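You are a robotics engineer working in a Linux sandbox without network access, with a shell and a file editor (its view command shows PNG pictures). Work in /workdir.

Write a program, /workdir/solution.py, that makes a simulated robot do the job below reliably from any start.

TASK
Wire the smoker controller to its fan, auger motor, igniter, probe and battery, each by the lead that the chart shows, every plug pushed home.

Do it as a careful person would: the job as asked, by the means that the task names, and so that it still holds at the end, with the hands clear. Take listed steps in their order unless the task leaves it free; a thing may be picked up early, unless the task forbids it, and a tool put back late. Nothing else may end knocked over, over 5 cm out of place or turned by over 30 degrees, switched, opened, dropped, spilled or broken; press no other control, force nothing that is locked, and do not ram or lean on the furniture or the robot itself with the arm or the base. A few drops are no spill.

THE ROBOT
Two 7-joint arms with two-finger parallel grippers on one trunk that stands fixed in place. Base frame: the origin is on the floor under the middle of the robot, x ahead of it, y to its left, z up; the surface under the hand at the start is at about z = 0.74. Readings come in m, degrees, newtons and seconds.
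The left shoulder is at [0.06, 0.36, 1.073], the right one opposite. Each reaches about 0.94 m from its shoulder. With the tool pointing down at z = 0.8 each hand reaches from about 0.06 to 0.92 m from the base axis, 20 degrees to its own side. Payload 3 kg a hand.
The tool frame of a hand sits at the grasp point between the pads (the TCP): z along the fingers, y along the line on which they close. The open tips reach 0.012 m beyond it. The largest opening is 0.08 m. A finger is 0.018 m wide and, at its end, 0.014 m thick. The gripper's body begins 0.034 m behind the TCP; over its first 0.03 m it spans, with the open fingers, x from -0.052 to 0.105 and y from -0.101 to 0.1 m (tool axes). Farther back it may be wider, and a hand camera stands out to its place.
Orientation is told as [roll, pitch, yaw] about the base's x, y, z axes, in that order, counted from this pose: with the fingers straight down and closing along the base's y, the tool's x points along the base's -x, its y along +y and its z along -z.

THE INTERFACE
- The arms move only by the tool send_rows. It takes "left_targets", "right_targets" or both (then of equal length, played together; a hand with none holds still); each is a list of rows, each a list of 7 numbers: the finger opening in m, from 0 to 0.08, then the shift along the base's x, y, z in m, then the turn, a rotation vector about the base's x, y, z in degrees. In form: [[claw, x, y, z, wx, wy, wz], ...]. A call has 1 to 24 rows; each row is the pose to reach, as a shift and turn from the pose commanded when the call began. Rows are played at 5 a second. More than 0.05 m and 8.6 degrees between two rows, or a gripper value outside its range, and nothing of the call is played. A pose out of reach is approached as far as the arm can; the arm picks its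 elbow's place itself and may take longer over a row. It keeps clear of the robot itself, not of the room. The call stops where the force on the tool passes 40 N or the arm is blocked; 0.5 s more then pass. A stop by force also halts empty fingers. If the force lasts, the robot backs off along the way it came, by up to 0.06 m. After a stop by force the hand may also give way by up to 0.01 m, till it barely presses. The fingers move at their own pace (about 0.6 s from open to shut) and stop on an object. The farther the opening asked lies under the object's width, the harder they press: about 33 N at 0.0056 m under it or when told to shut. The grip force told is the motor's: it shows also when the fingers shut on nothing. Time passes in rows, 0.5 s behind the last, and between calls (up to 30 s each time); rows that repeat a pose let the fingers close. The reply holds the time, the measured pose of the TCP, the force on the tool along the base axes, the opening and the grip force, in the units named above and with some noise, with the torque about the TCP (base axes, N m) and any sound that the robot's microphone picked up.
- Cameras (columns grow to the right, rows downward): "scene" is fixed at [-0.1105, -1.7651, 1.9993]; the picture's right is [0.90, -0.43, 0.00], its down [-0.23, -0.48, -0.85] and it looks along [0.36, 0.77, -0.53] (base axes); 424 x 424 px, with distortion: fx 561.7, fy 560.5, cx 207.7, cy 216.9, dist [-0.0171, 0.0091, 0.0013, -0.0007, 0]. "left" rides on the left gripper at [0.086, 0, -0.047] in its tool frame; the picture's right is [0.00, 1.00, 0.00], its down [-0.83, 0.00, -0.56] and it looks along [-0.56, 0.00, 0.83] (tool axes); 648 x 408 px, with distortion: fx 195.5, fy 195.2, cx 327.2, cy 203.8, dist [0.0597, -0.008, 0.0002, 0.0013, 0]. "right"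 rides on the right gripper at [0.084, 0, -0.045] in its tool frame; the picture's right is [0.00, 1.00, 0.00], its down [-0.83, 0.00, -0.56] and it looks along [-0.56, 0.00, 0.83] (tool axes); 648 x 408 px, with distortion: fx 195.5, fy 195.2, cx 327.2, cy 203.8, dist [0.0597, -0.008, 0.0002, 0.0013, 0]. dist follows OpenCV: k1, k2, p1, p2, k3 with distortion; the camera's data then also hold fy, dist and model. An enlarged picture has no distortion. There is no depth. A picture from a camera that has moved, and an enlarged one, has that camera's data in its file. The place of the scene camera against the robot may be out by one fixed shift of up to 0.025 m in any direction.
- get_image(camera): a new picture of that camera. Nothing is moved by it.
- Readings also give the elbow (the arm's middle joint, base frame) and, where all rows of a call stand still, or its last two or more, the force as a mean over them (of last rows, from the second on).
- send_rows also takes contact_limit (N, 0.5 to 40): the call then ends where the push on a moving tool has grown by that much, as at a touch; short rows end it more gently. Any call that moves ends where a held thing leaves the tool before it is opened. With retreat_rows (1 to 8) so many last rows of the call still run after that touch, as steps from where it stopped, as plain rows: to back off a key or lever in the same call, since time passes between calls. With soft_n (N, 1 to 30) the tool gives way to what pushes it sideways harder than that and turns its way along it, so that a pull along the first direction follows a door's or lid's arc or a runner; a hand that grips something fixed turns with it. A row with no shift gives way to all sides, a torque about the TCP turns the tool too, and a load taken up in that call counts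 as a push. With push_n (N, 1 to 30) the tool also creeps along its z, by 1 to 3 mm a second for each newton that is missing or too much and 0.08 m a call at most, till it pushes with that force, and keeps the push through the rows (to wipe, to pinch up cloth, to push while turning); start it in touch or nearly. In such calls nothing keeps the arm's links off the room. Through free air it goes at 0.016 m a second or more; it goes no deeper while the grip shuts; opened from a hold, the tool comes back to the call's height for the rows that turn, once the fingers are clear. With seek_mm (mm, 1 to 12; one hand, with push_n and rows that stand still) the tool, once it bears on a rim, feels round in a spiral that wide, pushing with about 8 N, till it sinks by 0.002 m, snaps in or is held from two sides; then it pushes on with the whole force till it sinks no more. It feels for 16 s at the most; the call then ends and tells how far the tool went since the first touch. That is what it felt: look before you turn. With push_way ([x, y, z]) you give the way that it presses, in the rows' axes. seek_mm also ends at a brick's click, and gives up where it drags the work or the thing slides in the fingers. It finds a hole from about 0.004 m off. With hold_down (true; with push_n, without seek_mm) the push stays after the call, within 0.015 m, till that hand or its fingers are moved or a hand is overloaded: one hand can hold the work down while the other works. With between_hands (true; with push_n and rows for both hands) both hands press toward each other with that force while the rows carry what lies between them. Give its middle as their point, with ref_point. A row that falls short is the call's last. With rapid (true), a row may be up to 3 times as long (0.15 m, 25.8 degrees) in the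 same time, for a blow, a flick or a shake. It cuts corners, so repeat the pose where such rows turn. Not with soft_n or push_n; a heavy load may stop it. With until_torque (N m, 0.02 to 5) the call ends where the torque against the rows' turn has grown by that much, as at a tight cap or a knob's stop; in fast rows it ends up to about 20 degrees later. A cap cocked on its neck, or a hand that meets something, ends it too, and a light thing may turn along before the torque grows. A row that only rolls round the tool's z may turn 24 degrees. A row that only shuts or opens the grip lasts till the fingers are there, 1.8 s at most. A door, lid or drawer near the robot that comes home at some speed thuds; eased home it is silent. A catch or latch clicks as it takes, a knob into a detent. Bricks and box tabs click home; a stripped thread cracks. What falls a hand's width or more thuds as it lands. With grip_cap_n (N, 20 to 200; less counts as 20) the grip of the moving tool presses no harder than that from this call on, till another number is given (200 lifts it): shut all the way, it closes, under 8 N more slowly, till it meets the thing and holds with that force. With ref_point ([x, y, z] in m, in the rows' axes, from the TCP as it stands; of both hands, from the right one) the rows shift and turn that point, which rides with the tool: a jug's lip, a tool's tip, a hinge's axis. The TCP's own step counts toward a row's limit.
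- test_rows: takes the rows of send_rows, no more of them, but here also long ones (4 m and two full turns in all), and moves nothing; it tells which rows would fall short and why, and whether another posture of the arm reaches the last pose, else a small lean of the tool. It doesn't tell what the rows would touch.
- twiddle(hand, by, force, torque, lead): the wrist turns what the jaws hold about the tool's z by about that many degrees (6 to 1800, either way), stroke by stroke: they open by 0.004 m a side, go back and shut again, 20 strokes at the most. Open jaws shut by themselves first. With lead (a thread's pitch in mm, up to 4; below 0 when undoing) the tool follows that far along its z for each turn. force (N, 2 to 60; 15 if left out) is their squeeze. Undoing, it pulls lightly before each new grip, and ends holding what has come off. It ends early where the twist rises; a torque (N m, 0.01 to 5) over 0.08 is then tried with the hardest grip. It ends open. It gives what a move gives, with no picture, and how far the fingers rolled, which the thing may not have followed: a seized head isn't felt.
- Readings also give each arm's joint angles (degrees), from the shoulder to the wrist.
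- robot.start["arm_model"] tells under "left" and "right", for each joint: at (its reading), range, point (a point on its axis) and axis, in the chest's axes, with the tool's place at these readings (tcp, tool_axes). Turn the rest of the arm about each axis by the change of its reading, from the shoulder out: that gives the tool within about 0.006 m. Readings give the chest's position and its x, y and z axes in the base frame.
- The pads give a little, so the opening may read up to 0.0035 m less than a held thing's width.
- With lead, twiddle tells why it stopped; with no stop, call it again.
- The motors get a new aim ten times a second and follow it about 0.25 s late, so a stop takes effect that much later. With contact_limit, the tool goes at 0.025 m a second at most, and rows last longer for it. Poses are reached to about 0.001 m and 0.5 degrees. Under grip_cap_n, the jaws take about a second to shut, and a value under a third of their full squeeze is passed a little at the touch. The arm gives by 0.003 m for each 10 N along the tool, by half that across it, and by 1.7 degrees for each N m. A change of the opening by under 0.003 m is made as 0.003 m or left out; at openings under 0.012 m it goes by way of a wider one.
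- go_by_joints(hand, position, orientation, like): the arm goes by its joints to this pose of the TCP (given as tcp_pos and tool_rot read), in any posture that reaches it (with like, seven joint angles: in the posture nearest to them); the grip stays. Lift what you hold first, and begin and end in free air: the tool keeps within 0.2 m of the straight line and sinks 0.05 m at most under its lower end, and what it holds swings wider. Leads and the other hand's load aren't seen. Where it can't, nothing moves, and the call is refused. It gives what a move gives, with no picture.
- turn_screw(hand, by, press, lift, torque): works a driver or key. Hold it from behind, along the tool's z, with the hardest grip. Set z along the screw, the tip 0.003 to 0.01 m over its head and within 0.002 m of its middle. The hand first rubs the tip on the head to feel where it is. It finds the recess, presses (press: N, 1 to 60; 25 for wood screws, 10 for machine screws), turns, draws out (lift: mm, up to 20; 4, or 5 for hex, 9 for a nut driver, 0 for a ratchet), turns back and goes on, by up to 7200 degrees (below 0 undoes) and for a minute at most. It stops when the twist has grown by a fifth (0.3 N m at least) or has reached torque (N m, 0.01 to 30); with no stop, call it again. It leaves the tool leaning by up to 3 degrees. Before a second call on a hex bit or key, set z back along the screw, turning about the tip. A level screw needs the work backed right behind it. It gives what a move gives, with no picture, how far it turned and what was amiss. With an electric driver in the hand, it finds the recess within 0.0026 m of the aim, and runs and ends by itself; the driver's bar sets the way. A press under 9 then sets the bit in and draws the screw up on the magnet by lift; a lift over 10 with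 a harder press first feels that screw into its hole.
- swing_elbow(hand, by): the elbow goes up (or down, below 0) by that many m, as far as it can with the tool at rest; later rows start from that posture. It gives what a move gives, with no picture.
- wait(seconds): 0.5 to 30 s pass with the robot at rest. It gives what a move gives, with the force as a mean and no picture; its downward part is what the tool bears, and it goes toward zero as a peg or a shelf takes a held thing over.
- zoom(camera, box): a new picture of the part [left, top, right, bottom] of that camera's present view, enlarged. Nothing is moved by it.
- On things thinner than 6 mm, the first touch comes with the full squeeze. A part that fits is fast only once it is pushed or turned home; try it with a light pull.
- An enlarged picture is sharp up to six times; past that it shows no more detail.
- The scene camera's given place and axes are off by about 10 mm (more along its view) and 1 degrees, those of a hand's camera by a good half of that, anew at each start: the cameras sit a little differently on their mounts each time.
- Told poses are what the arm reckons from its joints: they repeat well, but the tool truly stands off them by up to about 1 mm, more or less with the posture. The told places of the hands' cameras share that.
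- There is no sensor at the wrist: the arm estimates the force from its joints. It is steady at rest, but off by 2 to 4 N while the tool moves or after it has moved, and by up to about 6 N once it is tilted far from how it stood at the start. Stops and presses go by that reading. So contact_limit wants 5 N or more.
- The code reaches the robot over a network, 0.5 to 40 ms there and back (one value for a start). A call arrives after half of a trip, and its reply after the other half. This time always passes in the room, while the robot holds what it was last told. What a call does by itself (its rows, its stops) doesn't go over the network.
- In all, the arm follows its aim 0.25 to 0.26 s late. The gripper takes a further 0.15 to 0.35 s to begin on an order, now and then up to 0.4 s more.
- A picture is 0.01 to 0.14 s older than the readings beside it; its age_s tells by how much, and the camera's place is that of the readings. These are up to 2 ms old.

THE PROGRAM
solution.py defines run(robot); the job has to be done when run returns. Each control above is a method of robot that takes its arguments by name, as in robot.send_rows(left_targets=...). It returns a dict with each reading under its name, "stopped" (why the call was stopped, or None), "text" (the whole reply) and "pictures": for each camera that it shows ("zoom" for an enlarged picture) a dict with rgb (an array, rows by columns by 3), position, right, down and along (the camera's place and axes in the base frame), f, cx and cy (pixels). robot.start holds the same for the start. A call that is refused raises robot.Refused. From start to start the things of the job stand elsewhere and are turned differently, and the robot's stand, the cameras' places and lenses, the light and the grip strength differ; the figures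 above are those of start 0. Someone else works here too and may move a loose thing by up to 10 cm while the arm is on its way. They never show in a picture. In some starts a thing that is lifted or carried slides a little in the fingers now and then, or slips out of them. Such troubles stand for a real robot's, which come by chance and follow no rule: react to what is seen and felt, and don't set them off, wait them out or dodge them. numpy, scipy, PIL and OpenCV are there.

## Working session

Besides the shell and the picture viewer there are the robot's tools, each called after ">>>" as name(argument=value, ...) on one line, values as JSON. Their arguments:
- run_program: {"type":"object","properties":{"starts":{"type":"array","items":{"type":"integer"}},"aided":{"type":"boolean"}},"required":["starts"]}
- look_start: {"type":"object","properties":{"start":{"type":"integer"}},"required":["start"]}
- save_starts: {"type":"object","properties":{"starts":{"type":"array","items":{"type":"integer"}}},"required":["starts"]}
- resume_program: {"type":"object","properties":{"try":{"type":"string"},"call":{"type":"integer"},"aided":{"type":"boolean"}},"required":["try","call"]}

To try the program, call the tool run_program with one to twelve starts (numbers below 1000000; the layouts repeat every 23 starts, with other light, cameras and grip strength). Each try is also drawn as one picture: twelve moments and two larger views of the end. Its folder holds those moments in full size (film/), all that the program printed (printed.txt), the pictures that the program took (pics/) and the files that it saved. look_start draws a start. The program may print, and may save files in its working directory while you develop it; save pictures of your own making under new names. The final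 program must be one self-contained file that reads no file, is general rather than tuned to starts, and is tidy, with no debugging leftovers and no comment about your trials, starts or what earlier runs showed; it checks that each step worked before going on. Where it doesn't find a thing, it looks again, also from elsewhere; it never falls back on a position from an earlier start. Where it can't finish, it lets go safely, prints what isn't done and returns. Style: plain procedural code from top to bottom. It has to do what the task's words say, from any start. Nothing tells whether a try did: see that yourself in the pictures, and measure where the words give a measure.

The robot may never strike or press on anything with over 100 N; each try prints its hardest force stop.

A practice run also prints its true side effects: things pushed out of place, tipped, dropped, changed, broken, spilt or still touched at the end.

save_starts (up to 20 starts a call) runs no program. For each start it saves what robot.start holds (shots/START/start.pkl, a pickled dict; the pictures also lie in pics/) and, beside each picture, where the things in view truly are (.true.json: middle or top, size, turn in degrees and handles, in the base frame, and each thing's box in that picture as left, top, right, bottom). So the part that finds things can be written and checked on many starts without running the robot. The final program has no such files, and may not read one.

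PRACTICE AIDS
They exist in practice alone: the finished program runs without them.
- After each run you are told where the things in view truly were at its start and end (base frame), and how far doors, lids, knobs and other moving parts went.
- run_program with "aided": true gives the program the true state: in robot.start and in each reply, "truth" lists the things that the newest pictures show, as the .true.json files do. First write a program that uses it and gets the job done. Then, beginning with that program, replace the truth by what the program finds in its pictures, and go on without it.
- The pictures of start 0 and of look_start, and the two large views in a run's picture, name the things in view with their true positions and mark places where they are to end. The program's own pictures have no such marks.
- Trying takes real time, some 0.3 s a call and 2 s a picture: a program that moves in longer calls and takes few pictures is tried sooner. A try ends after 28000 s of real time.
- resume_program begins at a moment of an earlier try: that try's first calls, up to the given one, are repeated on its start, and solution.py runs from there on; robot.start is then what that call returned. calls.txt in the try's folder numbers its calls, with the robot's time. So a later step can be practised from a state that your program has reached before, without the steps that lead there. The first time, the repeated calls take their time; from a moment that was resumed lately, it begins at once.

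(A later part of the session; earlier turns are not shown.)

>>> run_program(starts=[140,142,143,145,146,149,150,155,152,156,157,158])

```text
start 140: the program ran to its end; ended at 665 s after 410 calls; force stops 0; side effects: none; picture: runs/021_start140/film.png
truly, at the start (base frame, m): orange lead middle [0.697, -0.02, 0.744]; orange plug middle [0.615, -0.11, 0.746], turned 151.0 degrees; orange plug middle [0.655, -0.129, 0.747], turned 148.0 degrees; red lead middle [0.65, 0.189, 0.742]; red plug middle [0.591, 0.291, 0.746], turned -164.0 degrees; red plug middle [0.631, 0.309, 0.746], turned 45.0 degrees; purple lead middle [0.642, -0.114, 0.746]; purple plug middle [0.662, -0.229, 0.746], turned -162.0 degrees; purple plug middle [0.704, -0.214, 0.746], turned -165.0 degrees; green lead middle [0.658, 0.366, 0.742]; green plug middle [0.634, 0.485, 0.746], turned 15.0 degrees; green plug middle [0.678, 0.483, 0.746], turned 17.0 degrees; white lead middle [0.724, -0.003, 0.743]; white plug middle [0.697, 0.105, 0.747], turned -23.0 degrees; white plug middle [0.769, 0.12, 0.746], turned 119.0 degrees
truly, at the end (base frame, m): orange lead middle [0.682, 0.313, 0.764]; orange plug middle [0.777, 0.184, 0.786], turned 92.0 degrees; orange plug middle [0.777, 0.445, 0.786], turned 88.0 degrees; red lead middle [0.668, 0.233, 0.763]; red plug middle [0.777, 0.315, 0.786], turned 89.0 degrees; red plug middle [0.777, 0.142, 0.786], turned -91.0 degrees; purple lead middle [0.665, -0.017, 0.764]; purple plug middle [0.777, -0.09, 0.786], turned -92.0 degrees; purple plug middle [0.777, 0.058, 0.786], turned 135.0 degrees; green lead middle [0.684, -0.037, 0.773]; green plug middle [0.777, 0.1, 0.787], turned -101.0 degrees; green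 plug middle [0.777, -0.175, 0.786], turned -88.0 degrees; white lead middle [0.762, 0.027, 0.748]; white plug middle [0.719, 0.138, 0.747], turned -155.0 degrees; white plug middle [0.777, 0.139, 0.746], turned 171.0 degrees; wiring chart middle [1.064, 0.0, 0.873], turned -95.0 degrees
Not done: POWER (the POWER lead could not be plugged in).

start 142: the program ran to its end; ended at 701 s after 430 calls; force stops 0; side effects: none; picture: runs/021_start142/film.png
truly, at the start (base frame, m): orange lead middle [0.618, -0.073, 0.742]; orange plug middle [0.592, -0.19, 0.746], turned 53.0 degrees; orange plug middle [0.636, -0.191, 0.746], turned 173.0 degrees; red lead middle [0.67, 0.194, 0.742]; red plug middle [0.609, 0.298, 0.746], turned 177.0 degrees; red plug middle [0.651, 0.313, 0.746], turned 79.0 degrees; purple lead middle [0.653, -0.234, 0.742]; purple plug middle [0.621, -0.353, 0.746], turned 34.0 degrees; purple plug middle [0.664, -0.345, 0.746], turned -175.0 degrees; green lead middle [0.72, 0.309, 0.742]; green plug middle [0.652, 0.408, 0.746], turned 76.0 degrees; green plug middle [0.693, 0.425, 0.746], turned 44.0 degrees; white lead middle [0.754, -0.018, 0.742]; white plug middle [0.709, 0.085, 0.746], turned 107.0 degrees; white plug middle [0.749, 0.105, 0.746], turned 91.0 degrees
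truly, at the end (base frame, m): orange lead middle [0.682, 0.265, 0.763]; orange plug middle [0.777, 0.134, 0.786], turned -86.0 degrees; orange plug middle [0.776, 0.395, 0.785], turned -147.0 degrees; red lead middle [0.668, 0.181, 0.765]; red plug middle [0.777, 0.265, 0.786], turned -103.0 degrees; red plug middle [0.777, 0.092, 0.786], turned -95.0 degrees; purple lead middle [0.669, -0.051, 0.762]; purple plug middle [0.777, -0.14, 0.786], turned -91.0 degrees; purple plug middle [0.777, 0.008, 0.786], turned -94.0 degrees; green lead middle [0.686, -0.088, 0.768]; green plug middle [0.777, 0.05, 0.786], turned -88.0 degrees; green plug middle [0.777, -0.225, 0.786], turned 49.0 degrees; white lead middle [0.69, -0.175, 0.769]; white plug middle [0.777, -0.034, 0.786], turned -95.0 degrees; white plug middle [0.777, -0.322, 0.786], turned -175.0 degrees; wiring chart middle [1.075, 0.117, 0.873], turned -84.0 degrees
All five leads are plugged in at both ends.

start 143: the program ran to its end; ended at 731 s after 437 calls; force stops 0; side effects: none; picture: runs/021_start143/film.png
truly, at the start (base frame, m): orange lead middle [0.534, -0.095, 0.741]; orange plug middle [0.582, -0.205, 0.746], turned -146.0 degrees; orange plug middle [0.618, -0.18, 0.746], turned -146.0 degrees; red lead middle [0.645, 0.271, 0.742]; red plug middle [0.62, 0.388, 0.746], turned 169.0 degrees; red plug middle [0.664, 0.389, 0.746], turned 29.0 degrees; purple lead middle [0.727, -0.231, 0.742]; purple plug middle [0.672, -0.337, 0.746], turned 59.0 degrees; purple plug middle [0.714, -0.35, 0.746], turned 156.0 degrees; green lead middle [0.735, 0.245, 0.742]; green plug middle [0.7, 0.359, 0.746], turned 67.0 degrees; green plug middle [0.744, 0.364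, 0.746], turned 64.0 degrees; white lead middle [0.717, 0.026, 0.742]; white plug middle [0.708, 0.145, 0.746], turned 55.0 degrees; white plug middle [0.751, 0.14, 0.747], turned 52.0 degrees
truly, at the end (base frame, m): orange lead middle [0.683, 0.269, 0.764]; orange plug middle [0.777, 0.134, 0.786], turned -85.0 degrees; orange plug middle [0.777, 0.395, 0.786], turned -80.0 degrees; red lead middle [0.669, 0.178, 0.762]; red plug middle [0.777, 0.265, 0.786], turned 94.0 degrees; red plug middle [0.777, 0.092, 0.786], turned -95.0 degrees; purple lead middle [0.666, -0.064, 0.762]; purple plug middle [0.777, -0.14, 0.786], turned -93.0 degrees; purple plug middle [0.777, 0.008, 0.786], turned -75.0 degrees; green lead middle [0.685, -0.085, 0.769]; green plug middle [0.777, 0.05, 0.786], turned -93.0 degrees; green plug middle [0.777, -0.225, 0.786], turned 87.0 degrees; white lead middle [0.689, -0.177, 0.77]; white plug middle [0.777, -0.034, 0.786], turned -127.0 degrees; white plug middle [0.777, -0.322, 0.786], turned -104.0 degrees; wiring chart middle [1.082, -0.041, 0.873], turned -84.0 degrees
All five leads are plugged in at both ends.

start 145: the program ran to its end; ended at 768 s after 467 calls; force stops 0; side effects: none; picture: runs/021_start145/film.png
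truly, at the start (base frame, m): orange lead middle [0.713, -0.146, 0.743]; orange plug middle [0.632, -0.235, 0.746], turned -3.0 degrees; orange plug middle [0.67, -0.257, 0.747], turned -100.0 degrees; red lead middle [0.607, 0.181, 0.742]; red plug middle [0.561, 0.291, 0.746], turned -180.0 degrees; red plug middle [0.582, 0.295, 0.746], turned 76.0 degrees; purple lead middle [0.724, -0.265, 0.744]; purple plug middle [0.701, -0.382, 0.746], turned 180.0 degrees; purple plug middle [0.744, -0.384, 0.746], turned 179.0 degrees; green lead middle [0.645, 0.29, 0.742]; green plug middle [0.639, 0.409, 0.746], turned 142.0 degrees; green plug middle [0.683, 0.403, 0.746], turned 108.0 degrees; white lead middle [0.651, -0.072, 0.742]; white plug middle [0.666, 0.047, 0.746], turned 37.0 degrees; white plug middle [0.708, 0.033, 0.746], turned 3.0 degrees
truly, at the end (base frame, m): orange lead middle [0.683, 0.264, 0.764]; orange plug middle [0.777, 0.134, 0.786], turned 93.0 degrees; orange plug middle [0.777, 0.395, 0.787], turned 84.0 degrees; red lead middle [0.669, 0.176, 0.761]; red plug middle [0.777, 0.265, 0.786], turned -58.0 degrees; red plug middle [0.777, 0.092, 0.786], turned -90.0 degrees; purple lead middle [0.666, -0.067, 0.76]; purple plug middle [0.777, -0.14, 0.786], turned -97.0 degrees; purple plug middle [0.777, 0.008, 0.786], turned 99.0 degrees; green lead middle [0.686, -0.087, 0.768]; green plug middle [0.776, 0.05, 0.786], turned -93.0 degrees; green plug middle [0.777, -0.225, 0.786], turned 70.0 degrees; white lead middle [0.689, -0.177, 0.769]; white plug middle [0.776, -0.034, 0.786], turned -94.0 degrees; white plug middle [0.777, -0.322, 0.786], turned -105.0 degrees; wiring chart middle [1.088, 0.167, 0.873], turned -94.0 degrees
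All five leads are plugged in at both ends.

start 146: the program ran to its end; ended at 691 s after 419 calls; force stops 1, the hardest at 40 N; side effects: none; picture: runs/021_start146/film.png
truly, at the start (base frame, m): orange lead middle [0.643, -0.114, 0.742]; orange plug middle [0.577, -0.214, 0.746], turned 45.0 degrees; orange plug middle [0.618, -0.231, 0.746], turned 149.0 degrees; red lead middle [0.66, 0.111, 0.742]; red plug middle [0.632, 0.224, 0.746], turned -179.0 degrees; red plug middle [0.675, 0.231, 0.746], turned 25.0 degrees; purple lead middle [0.657, -0.259, 0.742]; purple plug middle [0.625, -0.374, 0.746], turned 62.0 degrees; purple plug middle [0.669, -0.378, 0.746], turned 166.0 degrees; green lead middle [0.729, 0.285, 0.742]; green plug middle [0.677, 0.393, 0.746], turned 68.0 degrees; green plug middle [0.719, 0.404, 0.746], turned 35.0 degrees; white lead middle [0.737, -0.086, 0.742]; white plug middle [0.692, 0.025, 0.746], turned 78.0 degrees; white plug middle [0.736, 0.033, 0.746], turned 76.0 degrees
truly, at the end (base frame, m): orange lead middle [0.683, 0.213, 0.765]; orange plug middle [0.776, 0.084, 0.786], turned 85.0 degrees; orange plug middle [0.777, 0.345, 0.786], turned 90.0 degrees; red lead middle [0.668, 0.133, 0.764]; red plug middle [0.777, 0.215, 0.786], turned -93.0 degrees; red plug middle [0.777, 0.042, 0.786], turned -130.0 degrees; purple lead middle [0.666, -0.114, 0.762]; purple plug middle [0.777, -0.19, 0.786], turned -93.0 degrees; purple plug middle [0.777, -0.042, 0.786], turned -158.0 degrees; green lead middle [0.685, -0.137, 0.77]; green plug middle [0.776, 0.0, 0.787], turned -98.0 degrees; green plug middle [0.776, -0.275, 0.786], turned -100.0 degrees; white lead middle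 [0.689, -0.228, 0.77]; white plug middle [0.777, -0.084, 0.786], turned -91.0 degrees; white plug middle [0.777, -0.372, 0.786], turned 87.0 degrees
All five leads are plugged in at both ends.

start 149: the program ran to its end; ended at 979 s after 640 calls; force stops 0; side effects: none; picture: runs/021_start149/film.png
truly, at the start (base frame, m): orange lead middle [0.622, -0.075, 0.742]; orange plug middle [0.586, -0.189, 0.746], turned 69.0 degrees; orange plug middle [0.63, -0.194, 0.746], turned 166.0 degrees; red lead middle [0.691, 0.173, 0.742]; red plug middle [0.63, 0.276, 0.746], turned -169.0 degrees; red plug middle [0.673, 0.292, 0.746], turned 34.0 degrees; purple lead middle [0.709, -0.297, 0.742]; purple plug middle [0.71, -0.416, 0.746], turned 87.0 degrees; purple plug middle [0.753, -0.408, 0.746], turned -176.0 degrees; green lead middle [0.624, 0.252, 0.744]; green plug middle [0.607, 0.379, 0.746], turned 3.0 degrees; green plug middle [0.657, 0.357, 0.746], turned 2.0 degrees; white lead middle [0.749, -0.1, 0.742]; white plug middle [0.703, 0.006, 0.746], turned 40.0 degrees; white plug middle [0.744, 0.022, 0.746], turned 34.0 degrees
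truly, at the end (base frame, m): orange lead middle [0.748, 0.196, 0.776]; orange plug middle [0.777, 0.084, 0.786], turned -90.0 degrees; orange plug middle [0.777, 0.345, 0.786], turned -89.0 degrees; red lead middle [0.669, 0.128, 0.76]; red plug middle [0.777, 0.215, 0.786], turned -110.0 degrees; red plug middle [0.777, 0.042, 0.786], turned -93.0 degrees; purple lead middle [0.667, -0.111, 0.759]; purple plug middle [0.777, -0.19, 0.786], turned 107.0 degrees; purple plug middle [0.777, -0.042, 0.786], turned -95.0 degrees; green lead middle [0.686, -0.139, 0.765]; green plug middle [0.777, 0.0, 0.786], turned -88.0 degrees; green plug middle [0.777, -0.274, 0.786], turned -88.0 degrees; white lead middle [0.695, -0.224, 0.767]; white plug middle [0.776, -0.084, 0.785], turned -71.0 degrees; white plug middle [0.777, -0.372, 0.786], turned 91.0 degrees; wiring chart middle [1.064, 0.136, 0.873], turned -82.0 degrees
All five leads are plugged in at both ends.

start 150: the program ran to its end; ended at 966 s after 577 calls; force stops 1, the hardest at 40 N; side effects: none; picture: runs/021_start150/film.png
truly, at the start (base frame, m): orange lead middle [0.613, -0.026, 0.742]; orange plug middle [0.6, -0.145, 0.746], turned 90.0 degrees; orange plug middle [0.644, -0.142, 0.746], turned 178.0 degrees; red lead middle [0.603, 0.144, 0.742]; red plug middle [0.628, 0.261, 0.746], turned 145.0 degrees; red plug middle [0.669, 0.244, 0.746], turned 4.0 degrees; purple lead middle [0.739, -0.209, 0.742]; purple plug middle [0.672, -0.303, 0.746], turned 3.0 degrees; purple plug middle [0.709, -0.328, 0.746], turned 141.0 degrees; green lead middle [0.681, 0.322, 0.742]; green plug middle [0.605, 0.414, 0.746], turned 79.0 degrees; green plug middle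 [0.643, 0.436, 0.746], turned 63.0 degrees; white lead middle [0.754, -0.051, 0.743]; white plug middle [0.706, 0.046, 0.746], turned -151.0 degrees; white plug middle [0.743, 0.071, 0.746], turned -150.0 degrees
truly, at the end (base frame, m): orange lead middle [0.683, 0.264, 0.765]; orange plug middle [0.777, 0.134, 0.786], turned -82.0 degrees; orange plug middle [0.777, 0.395, 0.786], turned -164.0 degrees; red lead middle [0.669, 0.175, 0.761]; red plug middle [0.777, 0.265, 0.786], turned -90.0 degrees; red plug middle [0.777, 0.092, 0.786], turned -89.0 degrees; purple lead middle [0.667, -0.066, 0.762]; purple plug middle [0.776, -0.14, 0.786], turned 80.0 degrees; purple plug middle [0.777, 0.008, 0.786], turned 91.0 degrees; green lead middle [0.685, -0.087, 0.769]; green plug middle [0.777, 0.05, 0.786], turned -89.0 degrees; green plug middle [0.777, -0.225, 0.786], turned -27.0 degrees; white lead middle [0.69, -0.173, 0.771]; white plug middle [0.777, -0.034, 0.786], turned 133.0 degrees; white plug middle [0.777, -0.322, 0.786], turned 23.0 degrees; wiring chart middle [1.053, 0.102, 0.873], turned -84.0 degrees
All five leads are plugged in at both ends.

start 155: the program ran to its end; ended at 776 s after 458 calls; force stops 0; side effects: none; picture: runs/021_start155/film.png
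truly, at the start (base frame, m): orange lead middle [0.637, -0.005, 0.743]; orange plug middle [0.585, -0.118, 0.746], turned 160.0 degrees; orange plug middle [0.688, -0.126, 0.747], turned -75.0 degrees; red lead middle [0.623, 0.371, 0.742]; red plug middle [0.612, 0.49, 0.746], turned 162.0 degrees; red plug middle [0.656, 0.486, 0.746], turned 22.0 degrees; purple lead middle [0.703, -0.092, 0.744]; purple plug middle [0.7, -0.215, 0.746], turned 47.0 degrees; purple plug middle [0.734, -0.189, 0.746], turned -147.0 degrees; green lead middle [0.751, 0.423, 0.742]; green plug middle [0.706, 0.528, 0.746], turned 47.0 degrees; green plug middle [0.747, 0.545, 0.746], turned 36.0 degrees; white lead middle [0.673, 0.005, 0.743]; white plug middle [0.649, 0.118, 0.747], turned -135.0 degrees; white plug middle [0.696, 0.126, 0.746], turned 7.0 degrees
truly, at the end (base frame, m): orange lead middle [0.683, 0.366, 0.765]; orange plug middle [0.777, 0.234, 0.786], turned -83.0 degrees; orange plug middle [0.777, 0.495, 0.786], turned -88.0 degrees; red lead middle [0.668, 0.275, 0.761]; red plug middle [0.777, 0.365, 0.786], turned -94.0 degrees; red plug middle [0.775, 0.191, 0.786], turned -87.0 degrees; purple lead middle [0.673, 0.055, 0.76]; purple plug middle [0.777, -0.04, 0.786], turned -96.0 degrees; purple plug middle [0.777, 0.108, 0.786], turned -102.0 degrees; green lead middle [0.686, 0.015, 0.766]; green plug middle [0.777, 0.15, 0.786], turned -94.0 degrees; green plug middle [0.777, -0.125, 0.786], turned -88.0 degrees; white lead middle [0.69, -0.076, 0.767]; white plug middle [0.777, 0.066, 0.786], turned -97.0 degrees; white plug middle [0.777, -0.222, 0.786], turned -86.0 degrees; wiring chart middle [1.065, 0.199, 0.873], turned -84.0 degrees
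All five leads are plugged in at both ends.

start 152: the program ran to its end; ended at 727 s after 417 calls; force stops 0; side effects: none; picture: runs/021_start152/film.png
truly, at the start (base frame, m): orange lead middle [0.686, -0.153, 0.742]; orange plug middle [0.596, -0.232, 0.746], turned 13.0 degrees; orange plug middle [0.631, -0.259, 0.746], turned 137.0 degrees; red lead middle [0.665, 0.132, 0.743]; red plug middle [0.598, 0.234, 0.746], turned 158.0 degrees; red plug middle [0.63, 0.24, 0.747], turned -8.0 degrees; purple lead middle [0.664, -0.266, 0.744]; purple plug middle [0.609, -0.375, 0.746], turned -5.0 degrees; purple plug middle [0.652, -0.381, 0.746], turned 161.0 degrees; green lead middle [0.704, 0.249, 0.744]; green plug middle [0.711, 0.367, 0.746], turned -13.0 degrees; green plug middle [0.754, 0.358, 0.746], turned -16.0 degrees; white lead middle [0.743, -0.12, 0.747]; white plug middle [0.68, -0.028, 0.746], turned 44.0 degrees; white plug middle [0.715, -0.002, 0.746], turned 38.0 degrees
truly, at the end (base frame, m): orange lead middle [0.682, 0.164, 0.765]; orange plug middle [0.776, 0.034, 0.787], turned 75.0 degrees; orange plug middle [0.777, 0.295, 0.786], turned 90.0 degrees; red lead middle [0.668, 0.078, 0.762]; red plug middle [0.777, 0.165, 0.786], turned 77.0 degrees; red plug middle [0.776, -0.008, 0.787], turned 172.0 degrees; purple lead middle [0.667, -0.156, 0.763]; purple plug middle [0.776, -0.24, 0.787], turned -78.0 degrees; purple plug middle [0.777, -0.092, 0.786], turned -91.0 degrees; green lead middle [0.685, -0.187, 0.769]; green plug middle [0.777, -0.05, 0.786], turned -90.0 degrees; green plug middle [0.777, -0.325, 0.786], turned -123.0 degrees; white lead middle [0.687, -0.275, 0.771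]; white plug middle [0.777, -0.134, 0.786], turned -96.0 degrees; white plug middle [0.777, -0.422, 0.786], turned 87.0 degrees; wiring chart middle [1.035, 0.001, 0.873], turned -90.0 degrees
All five leads are plugged in at both ends.

start 156: the program ran to its end; ended at 823 s after 471 calls; force stops 0; side effects: none; picture: runs/021_start156/film.png
truly, at the start (base frame, m): orange lead middle [0.604, -0.185, 0.742]; orange plug middle [0.581, -0.302, 0.746], turned 76.0 degrees; orange plug middle [0.625, -0.303, 0.746], turned 172.0 degrees; red lead middle [0.646, 0.292, 0.742]; red plug middle [0.623, 0.409, 0.746], turned 168.0 degrees; red plug middle [0.667, 0.41, 0.746], turned 28.0 degrees; purple lead middle [0.725, -0.139, 0.742]; purple plug middle [0.703, -0.257, 0.746], turned 89.0 degrees; purple plug middle [0.747, -0.257, 0.746], turned 174.0 degrees; green lead middle [0.747, 0.279, 0.742]; green plug middle [0.706, 0.391, 0.746], turned 64.0 degrees; green plug middle [0.749, 0.399, 0.746], turned 30.0 degrees; white lead middle [0.734, -0.006, 0.744]; white plug middle [0.677, 0.095, 0.746], turned 32.0 degrees; white plug middle [0.719, 0.11, 0.746], turned 146.0 degrees
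truly, at the end (base frame, m): orange lead middle [0.707, 0.265, 0.775]; orange plug middle [0.777, 0.134, 0.786], turned 89.0 degrees; orange plug middle [0.776, 0.394, 0.786], turned 90.0 degrees; red lead middle [0.668, 0.178, 0.764]; red plug middle [0.777, 0.265, 0.786], turned -90.0 degrees; red plug middle [0.777, 0.092, 0.786], turned -96.0 degrees; purple lead middle [0.666, -0.066, 0.762]; purple plug middle [0.777, -0.14, 0.786], turned -91.0 degrees; purple plug middle [0.777, 0.008, 0.786], turned 95.0 degrees; green lead middle [0.685, -0.087, 0.769]; green plug middle [0.777, 0.05, 0.786], turned -89.0 degrees; green plug middle [0.776, -0.225, 0.785], turned -64.0 degrees; white lead middle [0.689, -0.175, 0.769]; white plug middle [0.776, -0.034, 0.786], turned 98.0 degrees; white plug middle [0.777, -0.322, 0.786], turned 90.0 degrees; wiring chart middle [1.049, 0.102, 0.873], turned -87.0 degrees
All five leads are plugged in at both ends.

start 157: the program ran to its end; ended at 666 s after 403 calls; force stops 0; side effects: none; picture: runs/021_start157/film.png
truly, at the start (base frame, m): orange lead middle [0.675, 0.045, 0.742]; orange plug middle [0.611, -0.057, 0.746], turned 73.0 degrees; orange plug middle [0.652, -0.072, 0.747], turned 129.0 degrees; red lead middle [0.633, 0.289, 0.742]; red plug middle [0.579, 0.396, 0.746], turned 174.0 degrees; red plug middle [0.621, 0.408, 0.746], turned 32.0 degrees; purple lead middle [0.662, -0.173, 0.742]; purple plug middle [0.682, -0.291, 0.746], turned 57.0 degrees; purple plug middle [0.724, -0.277, 0.746], turned -177.0 degrees; green lead middle [0.647, 0.433, 0.742]; green plug middle [0.627, 0.555, 0.746], turned 3.0 degrees; green plug middle [0.669, 0.541, 0.746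], turned -9.0 degrees; white lead middle [0.742, 0.099, 0.747]; white plug middle [0.68, 0.196, 0.747], turned 102.0 degrees; white plug middle [0.719, 0.217, 0.746], turned 30.0 degrees
truly, at the end (base frame, m): orange lead middle [0.683, 0.365, 0.764]; orange plug middle [0.777, 0.234, 0.786], turned -87.0 degrees; orange plug middle [0.777, 0.495, 0.786], turned 94.0 degrees; red lead middle [0.668, 0.277, 0.765]; red plug middle [0.777, 0.365, 0.787], turned -97.0 degrees; red plug middle [0.777, 0.192, 0.786], turned -89.0 degrees; purple lead middle [0.666, 0.035, 0.763]; purple plug middle [0.776, -0.04, 0.787], turned -80.0 degrees; purple plug middle [0.776, 0.108, 0.786], turned -49.0 degrees; green lead middle [0.686, 0.009, 0.77]; green plug middle [0.777, 0.15, 0.786], turned -98.0 degrees; green plug middle [0.777, -0.125, 0.786], turned 89.0 degrees; white lead middle [0.687, -0.077, 0.771]; white plug middle [0.777, 0.066, 0.786], turned -100.0 degrees; white plug middle [0.777, -0.222, 0.786], turned 89.0 degrees
All five leads are plugged in at both ends.

start 158: the program ran to its end; ended at 730 s after 426 calls; force stops 0; side effects: none; picture: runs/021_start158/film.png
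truly, at the start (base frame, m): orange lead middle [0.698, -0.089, 0.743]; orange plug middle [0.635, -0.19, 0.746], turned -17.0 degrees; orange plug middle [0.675, -0.207, 0.746], turned -22.0 degrees; red lead middle [0.536, 0.218, 0.742]; red plug middle [0.564, 0.334, 0.746], turned -24.0 degrees; red plug middle [0.604, 0.316, 0.746], turned -24.0 degrees; purple lead middle [0.655, -0.184, 0.744]; purple plug middle [0.622, -0.298, 0.746], turned 168.0 degrees; purple plug middle [0.666, -0.3, 0.746], turned 171.0 degrees; green lead middle [0.75, 0.362, 0.742]; green plug middle [0.695, 0.455, 0.746], turned -164.0 degrees; green plug middle [0.729, 0.482, 0.746], turned -159.0 degrees; white lead middle [0.698, 0.007, 0.744]; white plug middle [0.667, 0.114, 0.746], turned 176.0 degrees; white plug middle [0.714, 0.134, 0.746], turned -176.0 degrees
truly, at the end (base frame, m): orange lead middle [0.682, 0.313, 0.764]; orange plug middle [0.776, 0.184, 0.786], turned 66.0 degrees; orange plug middle [0.776, 0.445, 0.785], turned 113.0 degrees; red lead middle [0.682, 0.237, 0.767]; red plug middle [0.777, 0.142, 0.786], turned -94.0 degrees; red plug middle [0.777, 0.315, 0.786], turned -92.0 degrees; purple lead middle [0.666, -0.014, 0.76]; purple plug middle [0.777, -0.09, 0.786], turned 86.0 degrees; purple plug middle [0.777, 0.058, 0.786], turned 96.0 degrees; green lead middle [0.686, -0.033, 0.768]; green plug middle [0.776, 0.1, 0.786], turned 151.0 degrees; green plug middle [0.777, -0.175, 0.786], turned -86.0 degrees; white lead middle [0.689, -0.128, 0.77]; white plug middle [0.777, 0.016, 0.787], turned -102.0 degrees; white plug middle [0.777, -0.272, 0.786], turned -82.0 degrees; wiring chart middle [1.069, 0.07, 0.873], turned -96.0 degrees
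All five leads are plugged in at both ends.
```

```bash
cd /workdir && ls && wc -l src/*.py && ls runs | tail -15
```

```text
__pycache__
dev
pics
runs
shots
solution.py
src
src_v1
src_v2
src_v3
src_v4
src_v5
start0
tmp
  256 src/a_base.py
  149 src/b_panel.py
   95 src/c_chart.py
  186 src/d_table.py
  275 src/f_plan.py
  151 src/g_act.py
  100 src/h_insert.py
   89 src/z_run.py
 1301 total
020_start126
020_start127
020_start132
021_start140
021_start142
021_start143
021_start145
021_start146
021_start149
021_start150
021_start152
021_start155
021_start156
021_start157
021_start158
```

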